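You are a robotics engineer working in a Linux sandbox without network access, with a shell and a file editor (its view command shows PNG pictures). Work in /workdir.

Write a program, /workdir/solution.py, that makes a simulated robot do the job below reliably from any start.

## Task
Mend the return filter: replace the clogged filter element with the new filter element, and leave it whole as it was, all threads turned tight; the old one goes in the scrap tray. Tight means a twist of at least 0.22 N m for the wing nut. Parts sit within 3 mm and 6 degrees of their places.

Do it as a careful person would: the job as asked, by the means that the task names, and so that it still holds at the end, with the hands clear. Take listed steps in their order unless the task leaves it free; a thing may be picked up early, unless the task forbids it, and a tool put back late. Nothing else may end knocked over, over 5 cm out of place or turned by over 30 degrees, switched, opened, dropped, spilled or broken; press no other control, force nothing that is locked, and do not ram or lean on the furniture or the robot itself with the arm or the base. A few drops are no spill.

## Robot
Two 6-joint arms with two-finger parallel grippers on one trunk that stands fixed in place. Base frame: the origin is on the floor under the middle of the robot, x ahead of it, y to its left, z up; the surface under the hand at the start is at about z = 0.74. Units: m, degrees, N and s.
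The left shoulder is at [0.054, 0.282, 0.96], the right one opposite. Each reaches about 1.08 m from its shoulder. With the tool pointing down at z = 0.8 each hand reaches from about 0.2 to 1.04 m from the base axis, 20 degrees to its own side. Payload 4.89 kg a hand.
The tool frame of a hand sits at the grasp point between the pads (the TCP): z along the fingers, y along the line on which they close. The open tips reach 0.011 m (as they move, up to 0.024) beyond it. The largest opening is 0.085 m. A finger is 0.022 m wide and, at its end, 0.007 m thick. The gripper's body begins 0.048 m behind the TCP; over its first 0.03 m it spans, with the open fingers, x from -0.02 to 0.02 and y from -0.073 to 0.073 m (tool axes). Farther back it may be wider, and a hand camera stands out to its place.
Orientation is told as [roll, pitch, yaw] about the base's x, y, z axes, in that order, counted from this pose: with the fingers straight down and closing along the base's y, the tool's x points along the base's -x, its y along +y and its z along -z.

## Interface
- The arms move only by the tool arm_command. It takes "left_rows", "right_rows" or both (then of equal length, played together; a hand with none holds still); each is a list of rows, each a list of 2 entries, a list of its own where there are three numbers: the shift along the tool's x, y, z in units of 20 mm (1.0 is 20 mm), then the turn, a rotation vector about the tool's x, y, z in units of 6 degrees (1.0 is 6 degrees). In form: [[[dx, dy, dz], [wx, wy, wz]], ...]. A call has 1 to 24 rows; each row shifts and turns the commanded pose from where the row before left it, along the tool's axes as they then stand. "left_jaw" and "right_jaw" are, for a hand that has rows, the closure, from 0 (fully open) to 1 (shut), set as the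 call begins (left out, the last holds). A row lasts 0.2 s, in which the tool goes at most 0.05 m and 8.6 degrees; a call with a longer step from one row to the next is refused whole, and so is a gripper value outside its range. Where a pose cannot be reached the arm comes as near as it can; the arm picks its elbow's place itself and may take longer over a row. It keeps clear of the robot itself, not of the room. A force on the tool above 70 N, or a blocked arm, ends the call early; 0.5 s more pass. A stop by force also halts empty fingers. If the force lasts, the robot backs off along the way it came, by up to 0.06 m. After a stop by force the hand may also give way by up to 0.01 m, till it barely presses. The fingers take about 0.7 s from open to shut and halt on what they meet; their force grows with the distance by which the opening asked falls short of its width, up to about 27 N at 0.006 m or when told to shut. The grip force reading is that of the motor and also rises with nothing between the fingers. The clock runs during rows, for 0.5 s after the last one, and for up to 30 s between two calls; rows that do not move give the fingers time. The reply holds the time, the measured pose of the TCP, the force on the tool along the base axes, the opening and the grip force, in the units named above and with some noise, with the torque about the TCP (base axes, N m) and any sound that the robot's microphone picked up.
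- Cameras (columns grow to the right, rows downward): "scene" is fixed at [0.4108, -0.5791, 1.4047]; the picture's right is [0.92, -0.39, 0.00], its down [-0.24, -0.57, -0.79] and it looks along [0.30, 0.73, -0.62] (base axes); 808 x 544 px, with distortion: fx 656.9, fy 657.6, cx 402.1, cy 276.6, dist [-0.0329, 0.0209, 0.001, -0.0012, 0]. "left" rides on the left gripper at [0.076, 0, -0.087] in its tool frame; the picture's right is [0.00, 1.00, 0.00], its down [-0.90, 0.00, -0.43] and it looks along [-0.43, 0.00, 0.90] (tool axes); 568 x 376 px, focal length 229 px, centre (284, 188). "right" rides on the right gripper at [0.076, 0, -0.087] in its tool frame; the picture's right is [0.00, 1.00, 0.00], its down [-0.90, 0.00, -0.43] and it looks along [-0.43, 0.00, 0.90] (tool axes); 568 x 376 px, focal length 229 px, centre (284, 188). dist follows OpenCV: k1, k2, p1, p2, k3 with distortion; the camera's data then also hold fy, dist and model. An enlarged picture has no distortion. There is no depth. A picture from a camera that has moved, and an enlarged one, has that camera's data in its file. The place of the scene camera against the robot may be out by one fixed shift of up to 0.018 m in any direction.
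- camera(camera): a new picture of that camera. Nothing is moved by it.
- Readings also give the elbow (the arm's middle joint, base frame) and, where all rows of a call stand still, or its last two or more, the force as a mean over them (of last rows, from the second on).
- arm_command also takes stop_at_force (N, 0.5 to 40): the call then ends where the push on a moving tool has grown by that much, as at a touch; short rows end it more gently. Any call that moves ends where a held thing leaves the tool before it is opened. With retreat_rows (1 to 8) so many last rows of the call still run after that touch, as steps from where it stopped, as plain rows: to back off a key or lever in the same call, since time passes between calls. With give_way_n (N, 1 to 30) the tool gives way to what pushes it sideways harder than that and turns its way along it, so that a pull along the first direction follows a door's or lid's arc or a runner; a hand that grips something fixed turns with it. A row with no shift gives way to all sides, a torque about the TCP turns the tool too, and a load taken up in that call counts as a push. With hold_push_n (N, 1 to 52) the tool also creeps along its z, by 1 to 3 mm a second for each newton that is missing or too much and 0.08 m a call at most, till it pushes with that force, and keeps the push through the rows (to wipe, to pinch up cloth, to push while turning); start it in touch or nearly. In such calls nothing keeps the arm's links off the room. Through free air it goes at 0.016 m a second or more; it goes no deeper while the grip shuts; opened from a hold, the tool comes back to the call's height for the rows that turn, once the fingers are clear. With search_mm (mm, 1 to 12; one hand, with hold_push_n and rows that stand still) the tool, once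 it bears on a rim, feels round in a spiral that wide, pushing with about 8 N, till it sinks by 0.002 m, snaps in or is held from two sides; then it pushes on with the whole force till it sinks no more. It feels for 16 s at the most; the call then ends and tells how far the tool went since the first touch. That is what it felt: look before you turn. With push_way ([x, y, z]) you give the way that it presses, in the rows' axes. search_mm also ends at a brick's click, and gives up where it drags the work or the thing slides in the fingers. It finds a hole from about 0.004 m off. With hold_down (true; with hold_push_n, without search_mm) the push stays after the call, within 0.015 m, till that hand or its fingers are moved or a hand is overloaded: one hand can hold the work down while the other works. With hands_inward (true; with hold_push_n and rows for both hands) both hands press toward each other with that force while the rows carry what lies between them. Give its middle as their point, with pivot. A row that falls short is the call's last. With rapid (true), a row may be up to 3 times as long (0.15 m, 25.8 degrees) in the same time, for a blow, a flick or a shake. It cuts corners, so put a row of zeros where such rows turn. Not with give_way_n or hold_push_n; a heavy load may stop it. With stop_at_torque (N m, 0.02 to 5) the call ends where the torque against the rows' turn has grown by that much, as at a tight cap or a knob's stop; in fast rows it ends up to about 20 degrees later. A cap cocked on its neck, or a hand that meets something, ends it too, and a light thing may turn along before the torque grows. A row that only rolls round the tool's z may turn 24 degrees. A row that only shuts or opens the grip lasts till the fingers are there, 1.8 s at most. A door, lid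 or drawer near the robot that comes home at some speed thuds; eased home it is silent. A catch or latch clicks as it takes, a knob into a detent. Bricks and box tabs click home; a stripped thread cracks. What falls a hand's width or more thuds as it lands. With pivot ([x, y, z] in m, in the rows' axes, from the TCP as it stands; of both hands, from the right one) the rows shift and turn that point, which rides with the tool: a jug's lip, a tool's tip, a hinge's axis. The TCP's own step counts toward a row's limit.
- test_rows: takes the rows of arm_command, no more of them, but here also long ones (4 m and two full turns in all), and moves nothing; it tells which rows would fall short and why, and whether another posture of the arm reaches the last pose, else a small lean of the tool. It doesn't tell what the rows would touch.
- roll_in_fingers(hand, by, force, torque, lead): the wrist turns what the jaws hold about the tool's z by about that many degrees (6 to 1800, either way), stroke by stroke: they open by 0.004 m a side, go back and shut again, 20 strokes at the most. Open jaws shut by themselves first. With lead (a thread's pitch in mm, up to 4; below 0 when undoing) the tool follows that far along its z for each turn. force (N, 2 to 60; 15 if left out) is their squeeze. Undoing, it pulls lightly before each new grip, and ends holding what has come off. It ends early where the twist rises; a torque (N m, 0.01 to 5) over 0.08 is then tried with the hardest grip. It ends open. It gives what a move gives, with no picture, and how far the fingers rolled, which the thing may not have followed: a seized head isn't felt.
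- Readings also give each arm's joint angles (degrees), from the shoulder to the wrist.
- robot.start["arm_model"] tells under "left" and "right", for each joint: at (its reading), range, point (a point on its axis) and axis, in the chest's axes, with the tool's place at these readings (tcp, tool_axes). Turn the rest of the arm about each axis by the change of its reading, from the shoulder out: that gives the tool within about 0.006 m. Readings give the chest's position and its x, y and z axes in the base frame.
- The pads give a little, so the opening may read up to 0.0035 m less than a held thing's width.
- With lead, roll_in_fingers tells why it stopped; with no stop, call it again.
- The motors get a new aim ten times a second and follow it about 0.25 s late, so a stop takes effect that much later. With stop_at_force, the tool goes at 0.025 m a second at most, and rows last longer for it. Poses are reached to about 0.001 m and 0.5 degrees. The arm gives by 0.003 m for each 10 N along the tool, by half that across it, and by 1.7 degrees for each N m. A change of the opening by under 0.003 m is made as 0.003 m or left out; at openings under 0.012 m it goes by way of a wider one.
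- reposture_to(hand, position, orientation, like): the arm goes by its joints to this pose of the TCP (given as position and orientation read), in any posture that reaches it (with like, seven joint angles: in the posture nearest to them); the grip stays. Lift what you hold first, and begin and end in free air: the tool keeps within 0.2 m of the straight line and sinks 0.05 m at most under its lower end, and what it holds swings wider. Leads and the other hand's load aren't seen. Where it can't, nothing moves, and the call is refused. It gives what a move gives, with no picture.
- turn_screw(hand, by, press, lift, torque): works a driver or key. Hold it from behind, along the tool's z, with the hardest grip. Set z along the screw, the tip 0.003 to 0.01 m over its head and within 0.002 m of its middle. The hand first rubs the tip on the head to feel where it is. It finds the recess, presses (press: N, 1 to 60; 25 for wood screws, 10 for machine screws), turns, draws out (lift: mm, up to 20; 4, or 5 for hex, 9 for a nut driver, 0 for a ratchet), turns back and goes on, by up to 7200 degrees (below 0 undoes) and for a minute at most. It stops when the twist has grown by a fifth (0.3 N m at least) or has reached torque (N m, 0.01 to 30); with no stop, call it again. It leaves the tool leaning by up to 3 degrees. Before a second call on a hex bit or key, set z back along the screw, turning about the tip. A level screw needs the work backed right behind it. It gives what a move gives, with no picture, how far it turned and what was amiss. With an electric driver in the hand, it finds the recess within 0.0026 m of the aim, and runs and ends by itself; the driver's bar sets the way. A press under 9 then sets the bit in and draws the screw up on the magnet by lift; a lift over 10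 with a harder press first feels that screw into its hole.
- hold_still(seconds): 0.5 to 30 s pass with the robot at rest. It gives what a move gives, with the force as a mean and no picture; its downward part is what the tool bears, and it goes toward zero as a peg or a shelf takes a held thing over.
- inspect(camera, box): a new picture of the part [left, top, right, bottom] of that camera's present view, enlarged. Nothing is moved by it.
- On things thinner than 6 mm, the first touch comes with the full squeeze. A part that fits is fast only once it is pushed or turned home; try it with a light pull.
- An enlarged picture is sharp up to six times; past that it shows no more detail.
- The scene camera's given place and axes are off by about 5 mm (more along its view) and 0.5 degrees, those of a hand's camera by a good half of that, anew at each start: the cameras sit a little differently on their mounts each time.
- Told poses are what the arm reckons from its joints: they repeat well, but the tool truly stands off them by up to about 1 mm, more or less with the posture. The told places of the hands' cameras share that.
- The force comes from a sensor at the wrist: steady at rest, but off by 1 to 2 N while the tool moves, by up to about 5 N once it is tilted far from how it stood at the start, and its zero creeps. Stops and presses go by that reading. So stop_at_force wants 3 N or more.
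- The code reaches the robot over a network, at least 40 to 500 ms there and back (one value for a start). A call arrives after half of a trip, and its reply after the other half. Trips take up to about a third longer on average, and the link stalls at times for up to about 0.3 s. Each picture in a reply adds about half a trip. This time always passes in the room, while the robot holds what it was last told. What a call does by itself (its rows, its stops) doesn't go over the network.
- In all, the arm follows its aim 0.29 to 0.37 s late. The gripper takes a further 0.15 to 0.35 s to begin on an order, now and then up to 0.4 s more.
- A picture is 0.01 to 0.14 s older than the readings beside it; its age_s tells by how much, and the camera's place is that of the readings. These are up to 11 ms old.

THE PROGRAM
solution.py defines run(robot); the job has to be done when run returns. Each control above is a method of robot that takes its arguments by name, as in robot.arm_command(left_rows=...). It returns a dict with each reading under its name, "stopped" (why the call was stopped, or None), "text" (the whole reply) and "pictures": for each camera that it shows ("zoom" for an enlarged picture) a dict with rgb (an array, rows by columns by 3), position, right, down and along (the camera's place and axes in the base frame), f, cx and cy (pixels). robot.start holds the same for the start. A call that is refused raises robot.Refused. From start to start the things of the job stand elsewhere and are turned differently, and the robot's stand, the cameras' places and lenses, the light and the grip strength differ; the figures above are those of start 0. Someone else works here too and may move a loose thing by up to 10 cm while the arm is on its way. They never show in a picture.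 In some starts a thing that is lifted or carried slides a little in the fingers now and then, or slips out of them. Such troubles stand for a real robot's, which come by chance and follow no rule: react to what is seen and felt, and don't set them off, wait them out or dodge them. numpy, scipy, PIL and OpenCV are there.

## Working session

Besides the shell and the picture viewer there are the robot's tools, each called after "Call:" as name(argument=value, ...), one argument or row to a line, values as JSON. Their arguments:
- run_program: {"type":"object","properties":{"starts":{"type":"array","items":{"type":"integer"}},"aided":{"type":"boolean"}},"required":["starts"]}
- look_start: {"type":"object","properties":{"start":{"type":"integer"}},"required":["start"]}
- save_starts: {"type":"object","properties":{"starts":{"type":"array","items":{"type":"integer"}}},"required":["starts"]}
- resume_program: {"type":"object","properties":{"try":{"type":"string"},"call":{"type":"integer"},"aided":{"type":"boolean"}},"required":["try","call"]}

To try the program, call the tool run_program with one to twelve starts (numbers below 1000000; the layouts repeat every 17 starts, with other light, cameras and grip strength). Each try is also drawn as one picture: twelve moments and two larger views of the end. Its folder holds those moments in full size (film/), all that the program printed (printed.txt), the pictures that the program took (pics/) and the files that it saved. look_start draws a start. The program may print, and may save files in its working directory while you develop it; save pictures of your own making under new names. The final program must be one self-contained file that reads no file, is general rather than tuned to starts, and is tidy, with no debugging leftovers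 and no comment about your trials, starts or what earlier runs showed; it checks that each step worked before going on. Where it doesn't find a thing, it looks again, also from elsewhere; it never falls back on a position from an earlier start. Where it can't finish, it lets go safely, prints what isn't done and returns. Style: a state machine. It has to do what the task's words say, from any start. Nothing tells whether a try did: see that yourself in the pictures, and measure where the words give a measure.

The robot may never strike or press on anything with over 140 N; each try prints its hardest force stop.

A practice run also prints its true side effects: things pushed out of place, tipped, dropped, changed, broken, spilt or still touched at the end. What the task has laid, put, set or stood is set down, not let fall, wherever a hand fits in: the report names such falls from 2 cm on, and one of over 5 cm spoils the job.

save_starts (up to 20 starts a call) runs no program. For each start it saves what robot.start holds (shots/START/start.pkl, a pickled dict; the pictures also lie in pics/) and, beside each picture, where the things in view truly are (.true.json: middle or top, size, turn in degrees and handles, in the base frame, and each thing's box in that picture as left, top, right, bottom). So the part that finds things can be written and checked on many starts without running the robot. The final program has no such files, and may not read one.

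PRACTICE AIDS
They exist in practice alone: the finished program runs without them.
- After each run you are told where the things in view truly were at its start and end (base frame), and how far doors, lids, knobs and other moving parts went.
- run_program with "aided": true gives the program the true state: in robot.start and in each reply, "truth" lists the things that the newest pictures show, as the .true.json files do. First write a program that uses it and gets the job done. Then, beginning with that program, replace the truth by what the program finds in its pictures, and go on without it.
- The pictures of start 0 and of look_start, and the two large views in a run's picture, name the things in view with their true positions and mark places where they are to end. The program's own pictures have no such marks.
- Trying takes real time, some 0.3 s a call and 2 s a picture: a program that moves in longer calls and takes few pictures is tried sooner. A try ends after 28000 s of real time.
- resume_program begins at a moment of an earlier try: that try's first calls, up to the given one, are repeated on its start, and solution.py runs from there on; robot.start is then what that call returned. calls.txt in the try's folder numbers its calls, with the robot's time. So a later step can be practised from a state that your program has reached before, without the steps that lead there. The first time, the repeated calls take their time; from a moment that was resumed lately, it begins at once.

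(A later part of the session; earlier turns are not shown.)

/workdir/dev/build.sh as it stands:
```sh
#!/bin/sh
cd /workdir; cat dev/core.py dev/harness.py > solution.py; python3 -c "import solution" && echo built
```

```bash
cd /workdir; sed -n 900,1500p dev/core.py; cat dev/harness.py
```

```text
        raise Setback(f"the {part.name} can't be reached")

    def pick(self, hand, part):
        """Grip a part on the table, unless it turns out to lie beyond this hand's reach."""
        self.rise(hand)
        hand.open(part.width + 0.02)
        self.locate(hand, part)
        foot = self.lying[part]
        if not hand.calibrated:
            foot = self.calibrate(hand, part.rings, foot + part.face * UP) - part.face * UP
        if hand.spare_reach(foot + 0.05 * UP) < -0.003:
            return
        yaws = sorted(range(-90, 91, 15), key=abs)
        if part is NUT:
            wings = half_turn_near(self.wings(hand, foot), 40)
            yaws = [yaw for yaw in (wings, wings - 180, wings + 180) if abs(yaw) < 135]
        yaw = max(yaws, key=lambda yaw: min(0.012, self.clearance(foot, yaw, part)))
        self.travel(hand, foot, yaw)
        hand.move(foot + (part.face + 0.045) * UP)
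        _, fit = hand.see(part.rings, foot + part.face * UP, 0.006)
        if fit.score < GOOD_FIT:
            raise Setback(f"the {part.name} is no longer where it was")
        if part is not SPRING or apart(fit.centre, foot) > 0.003:
            foot = at_level(fit.centre, foot[2])
        self.grasp(hand, part, foot)
        del self.lying[part]
        self.take_load(hand, part, foot)

    @staticmethod
    def grasp(hand, part, foot):
        """Bring the open fingers down around a part, and close them on it."""
        target = foot + (part.grip + finger_length(part.width)) * UP
        hand.move(target + (part.face - part.grip + 0.004) * UP)
        if hand.move(target, step=0.004, stop_at_force=6):
            raise Setback(f"something is in the way at the {part.name}")
        hand.close()
        if abs(hand.read("opening") - part.width) > 0.003:
            raise Setback(f"the fingers didn't close on the {part.name}")

    @staticmethod
    def take_load(hand, part, foot):
        """Note how a gripped part sits in the fingers, while it still stands where it stood."""
        _, fit = hand.see(part.rings, foot + part.face * UP, 0.003)
        face = fit.centre if fit.score > GOOD_FIT else foot + part.face * UP
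        hand.load, hand.sighted = part, hand.axes.T @ (face - hand.position)
        hand.held = hand.sighted + part.face * UP
        if part is SPRING:  # seen aslant, a coil doesn't show its true middle
            hand.held[:2] = hand.axes[:, 0] @ (foot - hand.position), 0

    def lift_off(self, hand, foot):
        """Ease the gripped top part off its seat."""
        self.take_load(hand, self.stack.pop(), foot)
        self.stud_fresh = False
        hand.lift(0.012, step=0.004)

    @staticmethod
    def check_hold(hand):
        """See that the load sits in the fingers as it did, or how far it has slid down."""
        part = hand.load
        slides = np.arange(-0.001, part.face - part.grip, 0.0001)
        size = ring_size(part.rings) + 0.5 * slides[-1] + 0.003
        middle = hand.sighted + slides.mean() * UP
        view = hand.zoom(hand.position + hand.axes @ middle, size)
        face = hand.position + hand.axes @ hand.sighted
        edges = Edges(Plan(view, face - slides.mean() * UP, size), 0.00025)
        points, ways = ring_outline(part.rings, view.place - face)
        scores = np.array([edges.score(face - slide * UP + points, ways) for slide in slides])
        best = np.argmax(scores + 0.1 * (slides < 0.001))
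        if scores[best] < GOOD_FIT:
            raise Setback(f"the {part.name} has shifted in the fingers")
        hand.held, hand.sighted = (point + slides[best] * UP for point in (hand.held, hand.sighted))

    def choose_spot(self, hand, part, yaw, near, taker=None):
        """A free spot for a part, near a point and well within the reach of who needs it."""
        cost = apart(self.spots, near)
        cost += 20 * np.maximum(0, 0.02 - self.clearance(self.spots, yaw, part))
        for other, foot in self.lying.items():
            gap = 0.11 if other in (OLD, NEW) else (girth(part) + girth(other)) / 2 + 0.03
            cost += 20 * np.maximum(0, gap - apart(self.spots, foot))
        for user in {hand, taker or self.main}:
            cost += 5 * np.maximum(0, apart(self.spots, user.base) + 0.07 - reach_at(TRAVEL))
        for _ in range(min(6, len(cost))):
            spot = self.spots[cost.argmin()]
            if hand.load:
                return spot
            self.travel(hand, spot, yaw=0)
            plan = Plan(hand.picture(), spot, 0.06, 0.002)
            if bare_table(plan)[apart(plan.points, spot) < girth(part) / 2 + 0.005].all():
                return spot
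            cost[apart(self.spots, spot) < 0.04] = math.inf
        raise Setback(f"there is no room for the {part.name}")

    def set_down(self, hand, spot):
        """Carry the load to a spot, lower it until it stands, and let go."""
        part = hand.load
        self.carry(hand, spot)
        slack = part.face - part.grip + 0.003
        level = spot[2] - hand.hold[2]
        if hand.position[2] > level + slack + 0.01:
            hand.lift(level + slack + 0.003 - hand.aim[2], step=0.02)
        hand.lower_to_touch(level - 0.005, 0.0018)
        if not -0.004 < hand.position[2] - level < slack:
            self.spots = self.spots[apart(self.spots, spot) > 0.04]
            raise Setback(f"the {part.name} didn't come to stand")
        self.lying[part] = at_level(hand.position + hand.hold, spot[2])
        hand.open(part.width + 0.02)

    # ------------------------------------------------------------ work on the stud

    def thread(self, hand, seat):
        """Lower the load over the stud to its seat, trying round about where it catches."""
        part = hand.load
        end = seat - hand.hold[2]
        bore = STUD_TIP - hand.hold[2] - (part.face - 0.003 if part is HOUSING else 0)
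        self.stud_fresh = False
        if part is HOUSING:
            hand.settle(at_level(self.stud - hand.hold, hand.position[2]))
            if hand.lower_to_touch(bore + 0.005, 0.003):
                raise Setback("the housing doesn't go over the element")
        for x, y in TRIES:
            aside = hand.axes @ (x, y, 0) / 1000
            hand.settle(at_level(self.stud - hand.hold + aside, bore + 0.005))
            for level, step in ((bore - 0.007, 0.0015), (end + 0.008, 0.003), (end - 0.004, 0.0015)):
                if level < hand.position[2] and hand.lower_to_touch(level, step):
                    break
            if abs(hand.position[2] - end) < 0.0025:
                return
            hand.lift(bore + 0.005 - hand.aim[2], step=0.01)
        raise Setback(f"the {part.name} doesn't go down on the stud")

    def wings(self, hand, foot):
        face = foot + NUT.face * UP
        angle = wing_angle(hand.zoom(face + 0.004 * UP, 0.028), face)
        if angle is None:
            raise Setback("the nut's wings are not to be seen")
        return angle

    def come_to_nut(self, hand):
        """Get the open hand over the nut on the stud; returns the nut's foot."""
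        hand.open(WING_SPAN + 0.013)
        if apart(hand.position, self.stud) > 0.005:
            self.travel(hand, self.stud)
        drops = np.arange(-THREAD - 0.002, 0.0011, 0.001)
        _, fit = hand.see(NUT.rings, self.stud, 0.003, drops)
        if fit.score < GOOD_FIT:
            raise Setback("the wing nut is not to be seen on the stud")
        return at_level(self.stud, max(TABLE + NUT.seat, fit.centre[2] - NUT.face))

    def grip_nut(self, hand, foot, near_yaw):
        """Take the nut by its hub with the wings along the pads."""
        hand.open(WING_SPAN + 0.013)
        yaw = half_turn_near(self.wings(hand, foot), near_yaw)
        target = foot + (NUT.grip + finger_length(NUT.width)) * UP
        if hand.position[2] > target[2] + 0.004:
            hand.move(target + 0.012 * UP)
            if hand.move(target, step=0.004, stop_at_force=6):
                raise Setback("something is in the way at the wing nut")
        hand.move(target, yaw)
        hand.close()
        if abs(hand.read("opening") - NUT.width) > 0.003:
            raise Setback("the fingers didn't close on the wing nut")

    @staticmethod
    def turn_nut(hand, foot, yaw, **options):
        """Turn the gripped nut to a yaw, following its thread; returns its foot then."""
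        before = hand.yaw
        lowest = TABLE + NUT.seat - foot[2]
        hand.lift(max(lowest, PITCH * (yaw - before) / 360), yaw=yaw, **options)
        return foot + max(lowest, PITCH * (hand.yaw - before) / 360) * UP

    @staticmethod
    def nut_on_thread(hand):
        """Whether the gripped nut resists a light pull. If so, the pull is taken back."""
        idle, _ = hand.feel()
        pulled = 0.0
        while pulled < 0.004:
            hand.lift(0.0011)
            pulled += 0.0011
            if hand.feel()[0][2] - idle[2] < -2.0:
                hand.lift(-pulled)
                return True
        return False

    def start_nut(self, hand):
        """Set the nut on the stud's tip and turn it until the thread holds it."""
        for _ in range(3):
            hand.lift(STUD_TIP + 0.008 - hand.hold[2] - hand.aim[2])
            hand.lift(0, yaw=120)
            self.thread(hand, TABLE + NUT.seat + THREAD)
            hand.lift(-0.0008)
            self.turn_nut(hand, hand.position + hand.hold, -120)
            hand.lift(0.0008)
            if self.nut_on_thread(hand):
                hand.open(WING_SPAN + 0.013)
                self.stack.append(NUT)
                return
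        raise Setback("the wing nut doesn't take the thread")

    @staticmethod
    def pull_tight(hand, idle):
        """Turn the gripped nut on in small steps. True once it bears the wanted twist at rest."""
        last = max(-140.0, hand.yaw - 90)
        while (twist := hand.feel()[1] - idle) < TIGHT and hand.yaw > last:
            hand.lift(0, yaw=hand.yaw - np.clip(40 * (TIGHT - twist), 2.5, 12))
        return twist >= TIGHT


def run(robot):
    Job(robot).run()


# ======== development harness (not part of the program) ========
import pickle as _pk, time as _time, traceback as _tb
np.set_printoptions(precision=4, suppress=True, linewidth=200)
_LOG = []
def _log(*a):
    _LOG.append(' '.join(str(x) for x in a))
    if len(_LOG) % 20 == 0: _flush()
def _flush():
    open('log.txt', 'w').write('\n'.join(_LOG) + '\n')
    _pk.dump(_FITS, open('fits.pkl', 'wb'))
_FITS = []
_N = dict(call=0, zoom=0, truth=[])
class _Proxy:
    def __init__(s, robot): s._r = robot; s.start = robot.start; s.Refused = robot.Refused
    def __getattr__(s, name):
        f = getattr(s._r, name)
        def call(**k):
            try: r = f(**k)
            except Exception as e:
                _log('  REFUSED', name, e); raise
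            _N['call'] += 1
            if name in ('inspect', 'camera'):
                if name == 'inspect':
                    _N['zoom'] += 1; r['pictures']['zoom']['n'] = _N['zoom']
                _N['truth'] = r.get('truth', []); _N['reply'] = {k: v for k, v in r.items() if k != 'pictures'}
                _log(f"{_N['call']} {name} z{_N['zoom']} {k.get('box','')}")
                return r
            h = 'left' if 'left_rows' in k else 'right' if 'right_rows' in k else _N.get('h', 'left'); _N['h'] = h
            rows = k.get(h + '_rows', []); _N['pose'] = (h, r[h+'_position'], r[h+'_orientation'])
            d = np.sum([x[0] for x in rows], 0) * 20 if rows else 0; w = np.sum([x[1] for x in rows], 0) * 6 if rows else 0
            extra = [l for l in r['text'].split('\n') if l.strip() and not l.startswith(('left_', 'right_', 'clock', 'chest', 'left joints', 'right joints', 'truth')) and 'changed by as much' not in l and 'mean' not in l[:40]]
            _log(f"{_N['call']} t={r['clock']:.0f} {h[0]} n{len(rows)} d={np.round(d,1)} w={np.round(w,1)}", *(f'{a[-6:]}={b:.2f}' for a, b in k.items() if 'rows' not in a),
                 f"p={r[h+'_position']} o={r[h+'_orientation']} F={r[h+'_ft_force']} Tz={r[h+'_ft_torque'][2]} op={r[h+'_opening']} g={r[h+'_grasp_force']}",
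                 ('STOP ' + str(r['stopped'])[:90]) if r['stopped'] else '', ' | '.join(e[:110] for e in extra if not (r['stopped'] and str(r['stopped'])[:20] in e)))
            return r
        return call
def _name(rings):
    for n, v in globals().items():
        if isinstance(v, Part) and v.rings is rings and n != 'NEW': return 'ELEM' if n == 'OLD' else n
    return 'STUD' if rings is STUD_RINGS else 'FILTER' if rings is FILTER_RINGS else '?'
_fit = fit_rings
def fit_rings(view, rings, guess, span, drops=(0.0,)):
    f = _fit(view, rings, guess, span, drops); _N['view'] = view
    n = _name(rings); key = dict(ELEM='element', STUD='head', FILTER='head').get(n, n.lower())
    tr = [t for t in _N['truth'] if key in t['name'] and t.get('centre') is not None and not (key == 'element' and 'spring' in t['name'])]
    tr = min(tr, key=lambda t: apart(t['centre'], f.centre)) if tr else None
    _log(f"      FIT {n} z{view.picture.get('n')} score={f.score:.2f} c={f.centre} dg={np.round((f.centre-guess)*1000,2)}", f"T {tr['centre']} {tr.get('foot_top_z')} tilt {tr.get('tilt')}" if tr else '')
    _FITS.append(dict(n=view.picture.get('n'), name=n, place=view.place, axes=view.axes, guess=guess, span=span, drops=drops, fit=tuple(f), truth=tr, pose=_N.get('pose'), where=[x.name for x in _tb.extract_stack()[-5:-1]]))
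    return f
def _wrap(owner, name, show=None):
    f = getattr(owner, name) if owner is not None else globals()[name]
    static = owner is not None and isinstance(owner.__dict__[name], staticmethod)
    def g(*a, **k):
        if show is None: _log('>>', name, *[x.name if isinstance(x, Part) else x.side for x in a if isinstance(x, (Part, Hand))])
        try: r = f(*a, **k)
        except Setback as e:
            if not hasattr(e, 'told'): e.told = True; _log('!! SETBACK', name, e)
            raise
        if show: _log('     ', name, show(r, *a))
        return r
    if owner is None: globals()[name] = g
    else: setattr(owner, name, staticmethod(g) if static else g)
for _n in 'survey align undo strip scrap build tighten check recover give_up pick choose_spot carry set_down thread locate start_nut grasp calibrate'.split(): _wrap(Job, _n)
_ch = Job.check_hold
def _hold(h):
    b = h.held
    try: _ch(h)
    finally: _log(f'      HOLD {h.load.name} held={np.round(b*1000,2)} slid={1000*(h.held-b)[2]:.1f}', [(t['centre'], t['tilt']) for t in _N['truth'] if t['name'] == h.load.name], h.position + h.hold)
Job.check_hold = staticmethod(_hold)
_wrap(Job, 'nut_on_thread', lambda r, *a: r)
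_wrap(None, 'wing_angle', lambda r, *a: (r, [t['yaw'] for t in _N['truth'] if 'nut' in t['name']], [t['foot_top_z'][0] for t in _N['truth'] if 'nut' in t['name']], round(a[1][2]-.011, 4)))
_wrap(None, 'solve_mount', lambda r, *a: (np.round(r[0][:3]*1000, 2), np.round(np.degrees(r[0][3:]), 2), r[1], round(r[2]*1000, 2)))
_wrap(None, 'find_tray', lambda r, *a: r)
_wrap(None, 'likely_places', lambda r, *a: [np.round(p[:2], 3).tolist() for p in r])
_run = run
def run(robot):
    try: _run(_Proxy(robot))
    except BaseException:
        _log(_tb.format_exc()); raise
    finally: _flush()
```

```bash
cd /workdir; sh dev/build.sh
```

```text
built
```

Call:
run_program(
  starts=[0,1,2,3,6,9,10,15],
  aided=true,
)

```text
start 0: the program ran to its end; ended at 804 s after 580 calls; force stops 1, the hardest at 73 N; side effects: none; picture: runs/013_start0/film.png
truly, at the start (base frame, m): new filter element middle [0.828, 0.149, 0.762], turned 99.0 degrees; filter housing middle [0.685, 0.04, 0.82], turned -90.0 degrees; sealing collar middle [0.685, 0.04, 0.866], turned -90.0 degrees; wing nut middle [0.685, 0.04, 0.879], turned -90.0 degrees; filter scrap top [0.725, -0.185, 0.744], turned -90.0 degrees; scrap tray middle [0.725, -0.185, 0.757], turned -90.0 degrees; filter head middle [0.685, 0.04, 0.814], turned -90.0 degrees
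truly, at the end (base frame, m): new filter element middle [0.685, 0.04, 0.807], turned 98.0 degrees; filter housing middle [0.685, 0.039, 0.82], turned -92.0 degrees; sealing collar middle [0.685, 0.039, 0.866], turned -90.0 degrees; wing nut middle [0.685, 0.04, 0.879], turned -54.0 degrees; clogged filter element middle [0.724, -0.186, 0.766], turned -90.0 degrees; filter scrap top [0.725, -0.185, 0.744], turned -90.0 degrees; scrap tray middle [0.725, -0.185, 0.757], turned -90.0 degrees
STRIP: there is no room for the element spring
STRIP: the left arm was stopped in row 2 (left hand): the force on the tool passed its limit at 73 N (the readings are from after the stop); the commanded pose is now the measured one
The filter is mended, and the clogged element is in the scrap tray.

start 1: the program ran to its end; ended at 1052 s after 699 calls; force stops 0; side effects: none; picture: runs/013_start1/film.png
truly, at the start (base frame, m): new filter element middle [0.707, 0.223, 0.762], turned -97.0 degrees; filter housing middle [0.835, 0.09, 0.82], turned -90.0 degrees; sealing collar middle [0.835, 0.09, 0.866], turned -90.0 degrees; wing nut middle [0.835, 0.09, 0.879], turned -90.0 degrees; filter scrap top [0.875, -0.135, 0.744], turned -90.0 degrees
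truly, at the end (base frame, m): new filter element middle [0.835, 0.09, 0.807], turned -97.0 degrees; bypass disc middle [0.835, 0.09, 0.833], turned -90.0 degrees; magnet ring middle [0.836, 0.09, 0.841], turned -90.0 degrees; element spring middle [0.836, 0.09, 0.851], turned -90.0 degrees; filter housing middle [0.734, -0.287, 0.77], turned -173.0 degrees; sealing collar middle [0.71, 0.089, 0.743], turned -90.0 degrees; wing nut middle [0.76, -0.02, 0.749], turned 91.0 degrees; clogged filter element middle [0.869, -0.132, 0.766], turned -90.0 degrees; filter scrap top [0.875, -0.135, 0.744], turned -90.0 degrees
STRIP: there is no room for the element spring
BUILD: the filter housing is not to be seen
BUILD: the filter housing is not to be seen
BUILD: the filter housing is not to be seen
BUILD: the filter housing is not to be seen
BUILD: the filter housing is not to be seen
BUILD: the filter housing is not to be seen
BUILD: the filter housing is not to be seen
BUILD: the filter housing is not to be seen
BUILD: the filter housing is not to be seen
BUILD: the filter housing is not to be seen
BUILD: the filter housing is not to be seen
BUILD: the filter housing is not to be seen
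BUILD: the filter housing is not to be seen
BUILD: the filter housing is not to be seen
Not done: the filter housing isn't in its place.
Not done: the sealing collar isn't in its place.
Not done: the wing nut isn't in its place.
Not done: the wing nut hasn't been tightened.

start 2: the program ran to its end; ended at 791 s after 573 calls; force stops 0; side effects: none; picture: runs/013_start2/film.png
truly, at the start (base frame, m): new filter element middle [0.833, 0.162, 0.762], turned -88.0 degrees; filter housing middle [0.835, 0.04, 0.82], turned -90.0 degrees; sealing collar middle [0.835, 0.04, 0.866], turned -90.0 degrees; wing nut middle [0.835, 0.04, 0.879], turned -90.0 degrees; filter scrap top [0.875, -0.185, 0.744], turned -90.0 degrees
truly, at the end (base frame, m): new filter element middle [0.835, 0.04, 0.807], turned -89.0 degrees; bypass disc middle [0.835, 0.04, 0.833], turned -91.0 degrees; magnet ring middle [0.835, 0.04, 0.841], turned -91.0 degrees; element spring middle [0.836, 0.04, 0.851], turned -91.0 degrees; filter housing middle [0.835, 0.04, 0.82], turned -90.0 degrees; sealing collar middle [0.835, 0.04, 0.866], turned -91.0 degrees; wing nut middle [0.835, 0.04, 0.879], turned 82.0 degrees; clogged filter element middle [0.869, -0.182, 0.766], turned -90.0 degrees; filter scrap top [0.875, -0.185, 0.744], turned -90.0 degrees
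STRIP: there is no room for the element spring
The filter is mended, and the clogged element is in the scrap tray.

start 3: the program ran to its end; ended at 936 s after 747 calls; force stops 0; side effects: none; picture: runs/013_start3/film.png
truly, at the start (base frame, m): new filter element middle [0.802, 0.306, 0.762], turned -41.0 degrees; filter housing middle [0.835, 0.09, 0.82], turned -90.0 degrees; sealing collar middle [0.835, 0.09, 0.866], turned -90.0 degrees; wing nut middle [0.835, 0.09, 0.879], turned -90.0 degrees; filter scrap top [0.875, -0.135, 0.744], turned -90.0 degrees
truly, at the end (base frame, m): new filter element middle [0.836, 0.09, 0.807], turned -41.0 degrees; bypass disc middle [0.836, 0.09, 0.833], turned -89.0 degrees; magnet ring middle [0.835, 0.089, 0.841], turned -90.0 degrees; element spring middle [0.836, 0.09, 0.851], turned -90.0 degrees; filter housing middle [0.602, -0.098, 0.77], turned -12.0 degrees; sealing collar middle [0.71, 0.09, 0.743], turned -90.0 degrees; wing nut middle [0.76, -0.019, 0.749], turned 90.0 degrees; clogged filter element middle [0.869, -0.135, 0.766], turned -90.0 degrees; filter scrap top [0.875, -0.135, 0.744], turned -90.0 degrees
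STRIP: there is no room for the element spring
SCRAP: the clogged filter element is no longer where it was
BUILD: the filter housing is not to be seen
BUILD: the filter housing is not to be seen
BUILD: the filter housing is not to be seen
BUILD: the filter housing is not to be seen
BUILD: the filter housing is not to be seen
BUILD: the filter housing is not to be seen
BUILD: the filter housing is not to be seen
BUILD: the filter housing is not to be seen
BUILD: the filter housing is not to be seen
BUILD: the filter housing is not to be seen
BUILD: the filter housing is not to be seen
BUILD: the filter housing is not to be seen
BUILD: the filter housing is not to be seen
Not done: the filter housing isn't in its place.
Not done: the sealing collar isn't in its place.
Not done: the wing nut isn't in its place.
Not done: the wing nut hasn't been tightened.

start 6: the program ran to its end; ended at 982 s after 756 calls; force stops 0; side effects: none; picture: runs/013_start6/film.png
truly, at the start (base frame, m): new filter element middle [0.67, 0.345, 0.762], turned 1.0 degrees; filter housing middle [0.685, 0.09, 0.82], turned -90.0 degrees; sealing collar middle [0.685, 0.09, 0.866], turned -90.0 degrees; wing nut middle [0.685, 0.09, 0.879], turned -90.0 degrees; filter scrap top [0.725, -0.135, 0.744], turned -90.0 degrees; scrap tray middle [0.725, -0.135, 0.757], turned -90.0 degrees; filter head middle [0.685, 0.09, 0.814], turned -90.0 degrees
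truly, at the end (base frame, m): new filter element middle [0.686, 0.09, 0.807], turned 1.0 degrees; bypass disc middle [0.685, 0.091, 0.833], turned -90.0 degrees; magnet ring middle [0.686, 0.09, 0.841], turned -90.0 degrees; element spring middle [0.685, 0.09, 0.851], turned -90.0 degrees; filter housing middle [0.575, -0.096, 0.769], turned -177.0 degrees; sealing collar middle [0.559, 0.09, 0.743], turned -90.0 degrees; wing nut middle [0.631, -0.029, 0.749], turned 90.0 degrees; clogged filter element middle [0.725, -0.135, 0.766], turned -90.0 degrees; filter scrap top [0.725, -0.135, 0.744], turned -90.0 degrees
STRIP: there is no room for the element spring
BUILD: the new filter element is no longer where it was
BUILD: the filter housing is not to be seen
BUILD: the filter housing is not to be seen
BUILD: the filter housing is not to be seen
BUILD: the filter housing is not to be seen
BUILD: the filter housing is not to be seen
BUILD: the filter housing is not to be seen
BUILD: the filter housing is not to be seen
BUILD: the filter housing is not to be seen
BUILD: the filter housing is not to be seen
BUILD: the filter housing is not to be seen
BUILD: the filter housing is not to be seen
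BUILD: the filter housing is not to be seen
BUILD: the filter housing is not to be seen
Not done: the filter housing isn't in its place.
Not done: the sealing collar isn't in its place.
Not done: the wing nut isn't in its place.
Not done: the wing nut hasn't been tightened.

start 9: the program ran to its end; ended at 400 s after 264 calls; force stops 14, the hardest at 78 N; side effects: none; picture: runs/013_start9/film.png
truly, at the start (base frame, m): new filter element middle [0.787, 0.287, 0.762], turned -25.0 degrees; filter housing middle [0.785, -0.01, 0.82], turned -90.0 degrees; sealing collar middle [0.785, -0.01, 0.866], turned -90.0 degrees; wing nut middle [0.785, -0.01, 0.879], turned -90.0 degrees; filter scrap top [0.825, -0.235, 0.744], turned -90.0 degrees; scrap tray middle [0.825, -0.235, 0.757], turned -90.0 degrees
truly, at the end (base frame, m): new filter element middle [0.787, 0.287, 0.762], turned -25.0 degrees; bypass disc middle [0.785, -0.01, 0.833], turned -90.0 degrees; magnet ring middle [0.614, 0.018, 0.744], turned -88.0 degrees; element spring middle [0.671, -0.08, 0.746], turned -90.0 degrees; filter housing middle [0.585, -0.045, 0.783], turned -94.0 degrees; sealing collar middle [0.66, -0.011, 0.743], turned -90.0 degrees; wing nut middle [0.73, -0.129, 0.749], turned 90.0 degrees; clogged filter element middle [0.785, -0.01, 0.807], turned -90.0 degrees; filter scrap top [0.825, -0.235, 0.744], turned -90.0 degrees
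anded pose is now the measured one
RECOVER: the right arm was stopped in row 2 (right hand): the force on the tool passed its limit at 76 N (the readings are from after the stop); the commanded pose is now the measured one
RECOVER: the right arm was stopped in row 2 (right hand): the force on the tool passed its limit at 76 N (the readings are from after the stop); the commanded pose is now the measured one
RECOVER: the right arm was stopped in row 2 (right hand): the force on the tool passed its limit at 76 N (the readings are from after the stop); the commanded pose is now the measured one
RECOVER: the right arm was stopped in row 2 (right hand): the force on the tool passed its limit at 77 N (the readings are from after the stop); the commanded pose is now the measured one
RECOVER: the right arm was stopped in row 2 (right hand): the force on the tool passed its limit at 78 N (the readings are from after the stop); the commanded pose is now the measured one
RECOVER: the right arm was stopped in row 2 (right hand): the force on the tool passed its limit at 77 N (the readings are from after the stop); the commanded pose is now the measured one
RECOVER: the right arm was stopped in row 2 (right hand): the force on the tool passed its limit at 76 N (the readings are from after the stop); the commanded pose is now the measured one
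RECOVER: the right arm was stopped in row 2 (right hand): the force on the tool passed its limit at 76 N (the readings are from after the stop); the commanded pose is now the measured one
RECOVER: the right arm was stopped in row 2 (right hand): the force on the tool passed its limit at 77 N (the readings are from after the stop); the commanded pose is now the measured one
RECOVER: the right arm was stopped in row 2 (right hand): the force on the tool passed its limit at 77 N (the readings are from after the stop); the commanded pose is now the measured one
RECOVER: the right arm was stopped in row 2 (right hand): the force on the tool passed its limit at 78 N (the readings are from after the stop); the commanded pose is now the measured one
Not done: the clogged filter element isn't in the scrap tray.
Not done: the new filter element isn't in its place.
Not done: the magnet ring isn't in its place.
Not done: the element spring isn't in its place.
Not done: the filter housing isn't in its place.
Not done: the sealing collar isn't in its place.
Not done: the wing nut isn't in its place.
Not done: the wing nut hasn't been tightened.

start 10: the program ran to its end; ended at 420 s after 291 calls; force stops 0; side effects: none; picture: runs/013_start10/film.png
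truly, at the start (base frame, m): new filter element middle [0.803, 0.201, 0.762], turned -127.0 degrees; filter housing middle [0.735, -0.06, 0.82], turned -90.0 degrees; sealing collar middle [0.735, -0.06, 0.866], turned -90.0 degrees; wing nut middle [0.735, -0.06, 0.879], turned -90.0 degrees; filter scrap top [0.775, -0.285, 0.744], turned -90.0 degrees; scrap tray middle [0.775, -0.285, 0.757], turned -90.0 degrees; filter head middle [0.735, -0.06, 0.814], turned -90.0 degrees
truly, at the end (base frame, m): new filter element middle [0.803, 0.201, 0.762], turned -127.0 degrees; filter housing middle [0.743, -0.059, 0.841], turned -95.0 degrees; sealing collar middle [0.609, -0.061, 0.743], turned -89.0 degrees; wing nut middle [0.68, -0.18, 0.749], turned 90.0 degrees; clogged filter element middle [0.735, -0.06, 0.807], turned -91.0 degrees; filter scrap top [0.775, -0.285, 0.744], turned -90.0 degrees; scrap tray middle [0.775, -0.285, 0.757], turned -90.0 degrees
STRIP: the stud is not to be seen
STRIP: the stud is not to be seen
STRIP: the stud is not to be seen
STRIP: the stud is not to be seen
STRIP: the stud is not to be seen
STRIP: the stud is not to be seen
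STRIP: the stud is not to be seen
STRIP: the stud is not to be seen
STRIP: the stud is not to be seen
STRIP: the stud is not to be seen
STRIP: the stud is not to be seen
STRIP: the stud is not to be seen
STRIP: the stud is not to be seen
STRIP: the stud is not to be seen
STRIP: the stud is not to be seen
Not done: the clogged filter element isn't in the scrap tray.
Not done: the new filter element isn't in its place.
Not done: the filter housing isn't in its place.
Not done: the sealing collar isn't in its place.
Not done: the wing nut isn't in its place.
Not done: the wing nut hasn't been tightened.

start 15: the program ran to its end; ended at 840 s after 558 calls; force stops 0; side effects: none; picture: runs/013_start15/film.png
truly, at the start (base frame, m): new filter element middle [0.869, 0.311, 0.762], turned 1.0 degrees; filter housing middle [0.885, 0.09, 0.82], turned -90.0 degrees; sealing collar middle [0.885, 0.09, 0.866], turned -90.0 degrees; wing nut middle [0.885, 0.09, 0.879], turned -90.0 degrees; filter scrap top [0.925, -0.135, 0.744], turned -90.0 degrees
truly, at the end (base frame, m): new filter element middle [0.885, 0.089, 0.807], turned 0.0 degrees; bypass disc middle [0.885, 0.089, 0.833], turned -90.0 degrees; magnet ring middle [0.885, 0.089, 0.841], turned -90.0 degrees; element spring middle [0.885, 0.089, 0.851], turned -90.0 degrees; filter housing middle [0.885, 0.089, 0.82], turned -87.0 degrees; sealing collar middle [0.885, 0.089, 0.866], turned -90.0 degrees; wing nut middle [0.885, 0.09, 0.879], turned -9.0 degrees; clogged filter element middle [0.918, -0.135, 0.766], turned -89.0 degrees; filter scrap top [0.925, -0.135, 0.744], turned -90.0 degrees
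STRIP: the left arm was stopped in row 3 (left hand): the held thing left the tool; the commanded pose is now the measured one
The filter is mended, and the clogged element is in the scrap tray.
```

```bash
cd /workdir; for s in 0 1 3 6 9 10 15; do echo "=== $s"; grep -n -E '^!!|STOP stopped.*(limit|left the)' runs/013_start$s/log.txt | cut -c1-220 | head -6; done
```

```text
=== 0
237:!! SETBACK choose_spot there is no room for the element spring
318:230 t=320 l n2 d=[ 0.   0.  24.5] w=[ 2.   0.1 -0.6] p=[0.5182, -0.042, 0.7981] o=[2.9, -0.3, -0.4] F=[-0.3, -1.2, 0.7] Tz=-0.02 op=0.0422 g=26.0 STOP stopped in row 2 (left hand): the force on the tool passed its li
319:!! SETBACK set_down the left arm was stopped in row 2 (left hand): the force on the tool passed its limit at 73 N (the readings are from after the stop); the commanded pose is now the measured one
=== 1
242:!! SETBACK choose_spot there is no room for the element spring
589:!! SETBACK locate the filter housing is not to be seen
629:!! SETBACK locate the filter housing is not to be seen
671:!! SETBACK locate the filter housing is not to be seen
709:!! SETBACK locate the filter housing is not to be seen
749:!! SETBACK locate the filter housing is not to be seen
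=== 3
246:!! SETBACK choose_spot there is no room for the element spring
389:!! SETBACK pick the clogged filter element is no longer where it was
638:!! SETBACK locate the filter housing is not to be seen
686:!! SETBACK locate the filter housing is not to be seen
732:!! SETBACK locate the filter housing is not to be seen
778:!! SETBACK locate the filter housing is not to be seen
=== 6
246:!! SETBACK choose_spot there is no room for the element spring
382:!! SETBACK pick the new filter element is no longer where it was
593:!! SETBACK locate the filter housing is not to be seen
643:!! SETBACK locate the filter housing is not to be seen
697:!! SETBACK locate the filter housing is not to be seen
747:!! SETBACK locate the filter housing is not to be seen
=== 9
246:!! SETBACK choose_spot there is no room for the element spring
299:218 t=321 r n2 d=[ 0.   0.  26.9] w=[-1.9  0.4  0.7] p=[0.6174, 0.0221, 0.8016] o=[-3.1, -0.4, 0.4] F=[-1.1, 2.2, 4.9] Tz=0.0 op=0.032 g=35.0 STOP stopped in row 2 (right hand): the force on the tool passed its limit
300:!! SETBACK set_down the right arm was stopped in row 2 (right hand): the force on the tool passed its limit at 78 N (the readings are from after the stop); the commanded pose is now the measured one
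307:221 t=326 r n2 d=[ 0.   0.  22.9] w=[-4.5  0.5  0.5] p=[0.6156, 0.022, 0.8018] o=[-3.0, -0.6, 0.5] F=[-1.4, 0.7, 5.0] Tz=-0.05 op=0.032 g=34.8 STOP stopped in row 2 (right hand): the force on the tool passed its limi
308:!! SETBACK set_down the right arm was stopped in row 2 (right hand): the force on the tool passed its limit at 74 N (the readings are from after the stop); the commanded pose is now the measured one
315:224 t=331 r n2 d=[ 0.   0.  23.1] w=[-4.4  0.6  0.4] p=[0.6155, 0.0219, 0.8016] o=[-3.4, -0.6, 0.8] F=[-1.9, 0.3, 6.8] Tz=-0.03 op=0.032 g=34.9 STOP stopped in row 2 (right hand): the force on the tool passed its lim
=== 10
241:!! SETBACK strip the stud is not to be seen
255:!! SETBACK strip the stud is not to be seen
269:!! SETBACK strip the stud is not to be seen
283:!! SETBACK strip the stud is not to be seen
297:!! SETBACK strip the stud is not to be seen
311:!! SETBACK strip the stud is not to be seen
=== 15
225:163 t=257 l n5 d=[ 40.3 140.   -0.3] w=[0. 0. 0.] p=[0.7497, 0.0806, 0.9279] o=[-0.2, -0.2, 0.1] F=[0.6, -1.6, -1.7] Tz=-0.02 op=0.038 g=0.1 STOP stopped in row 3 (left hand): the held thing left the tool; the comman
226:!! SETBACK choose_spot the left arm was stopped in row 3 (left hand): the held thing left the tool; the commanded pose is now the measured one
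```

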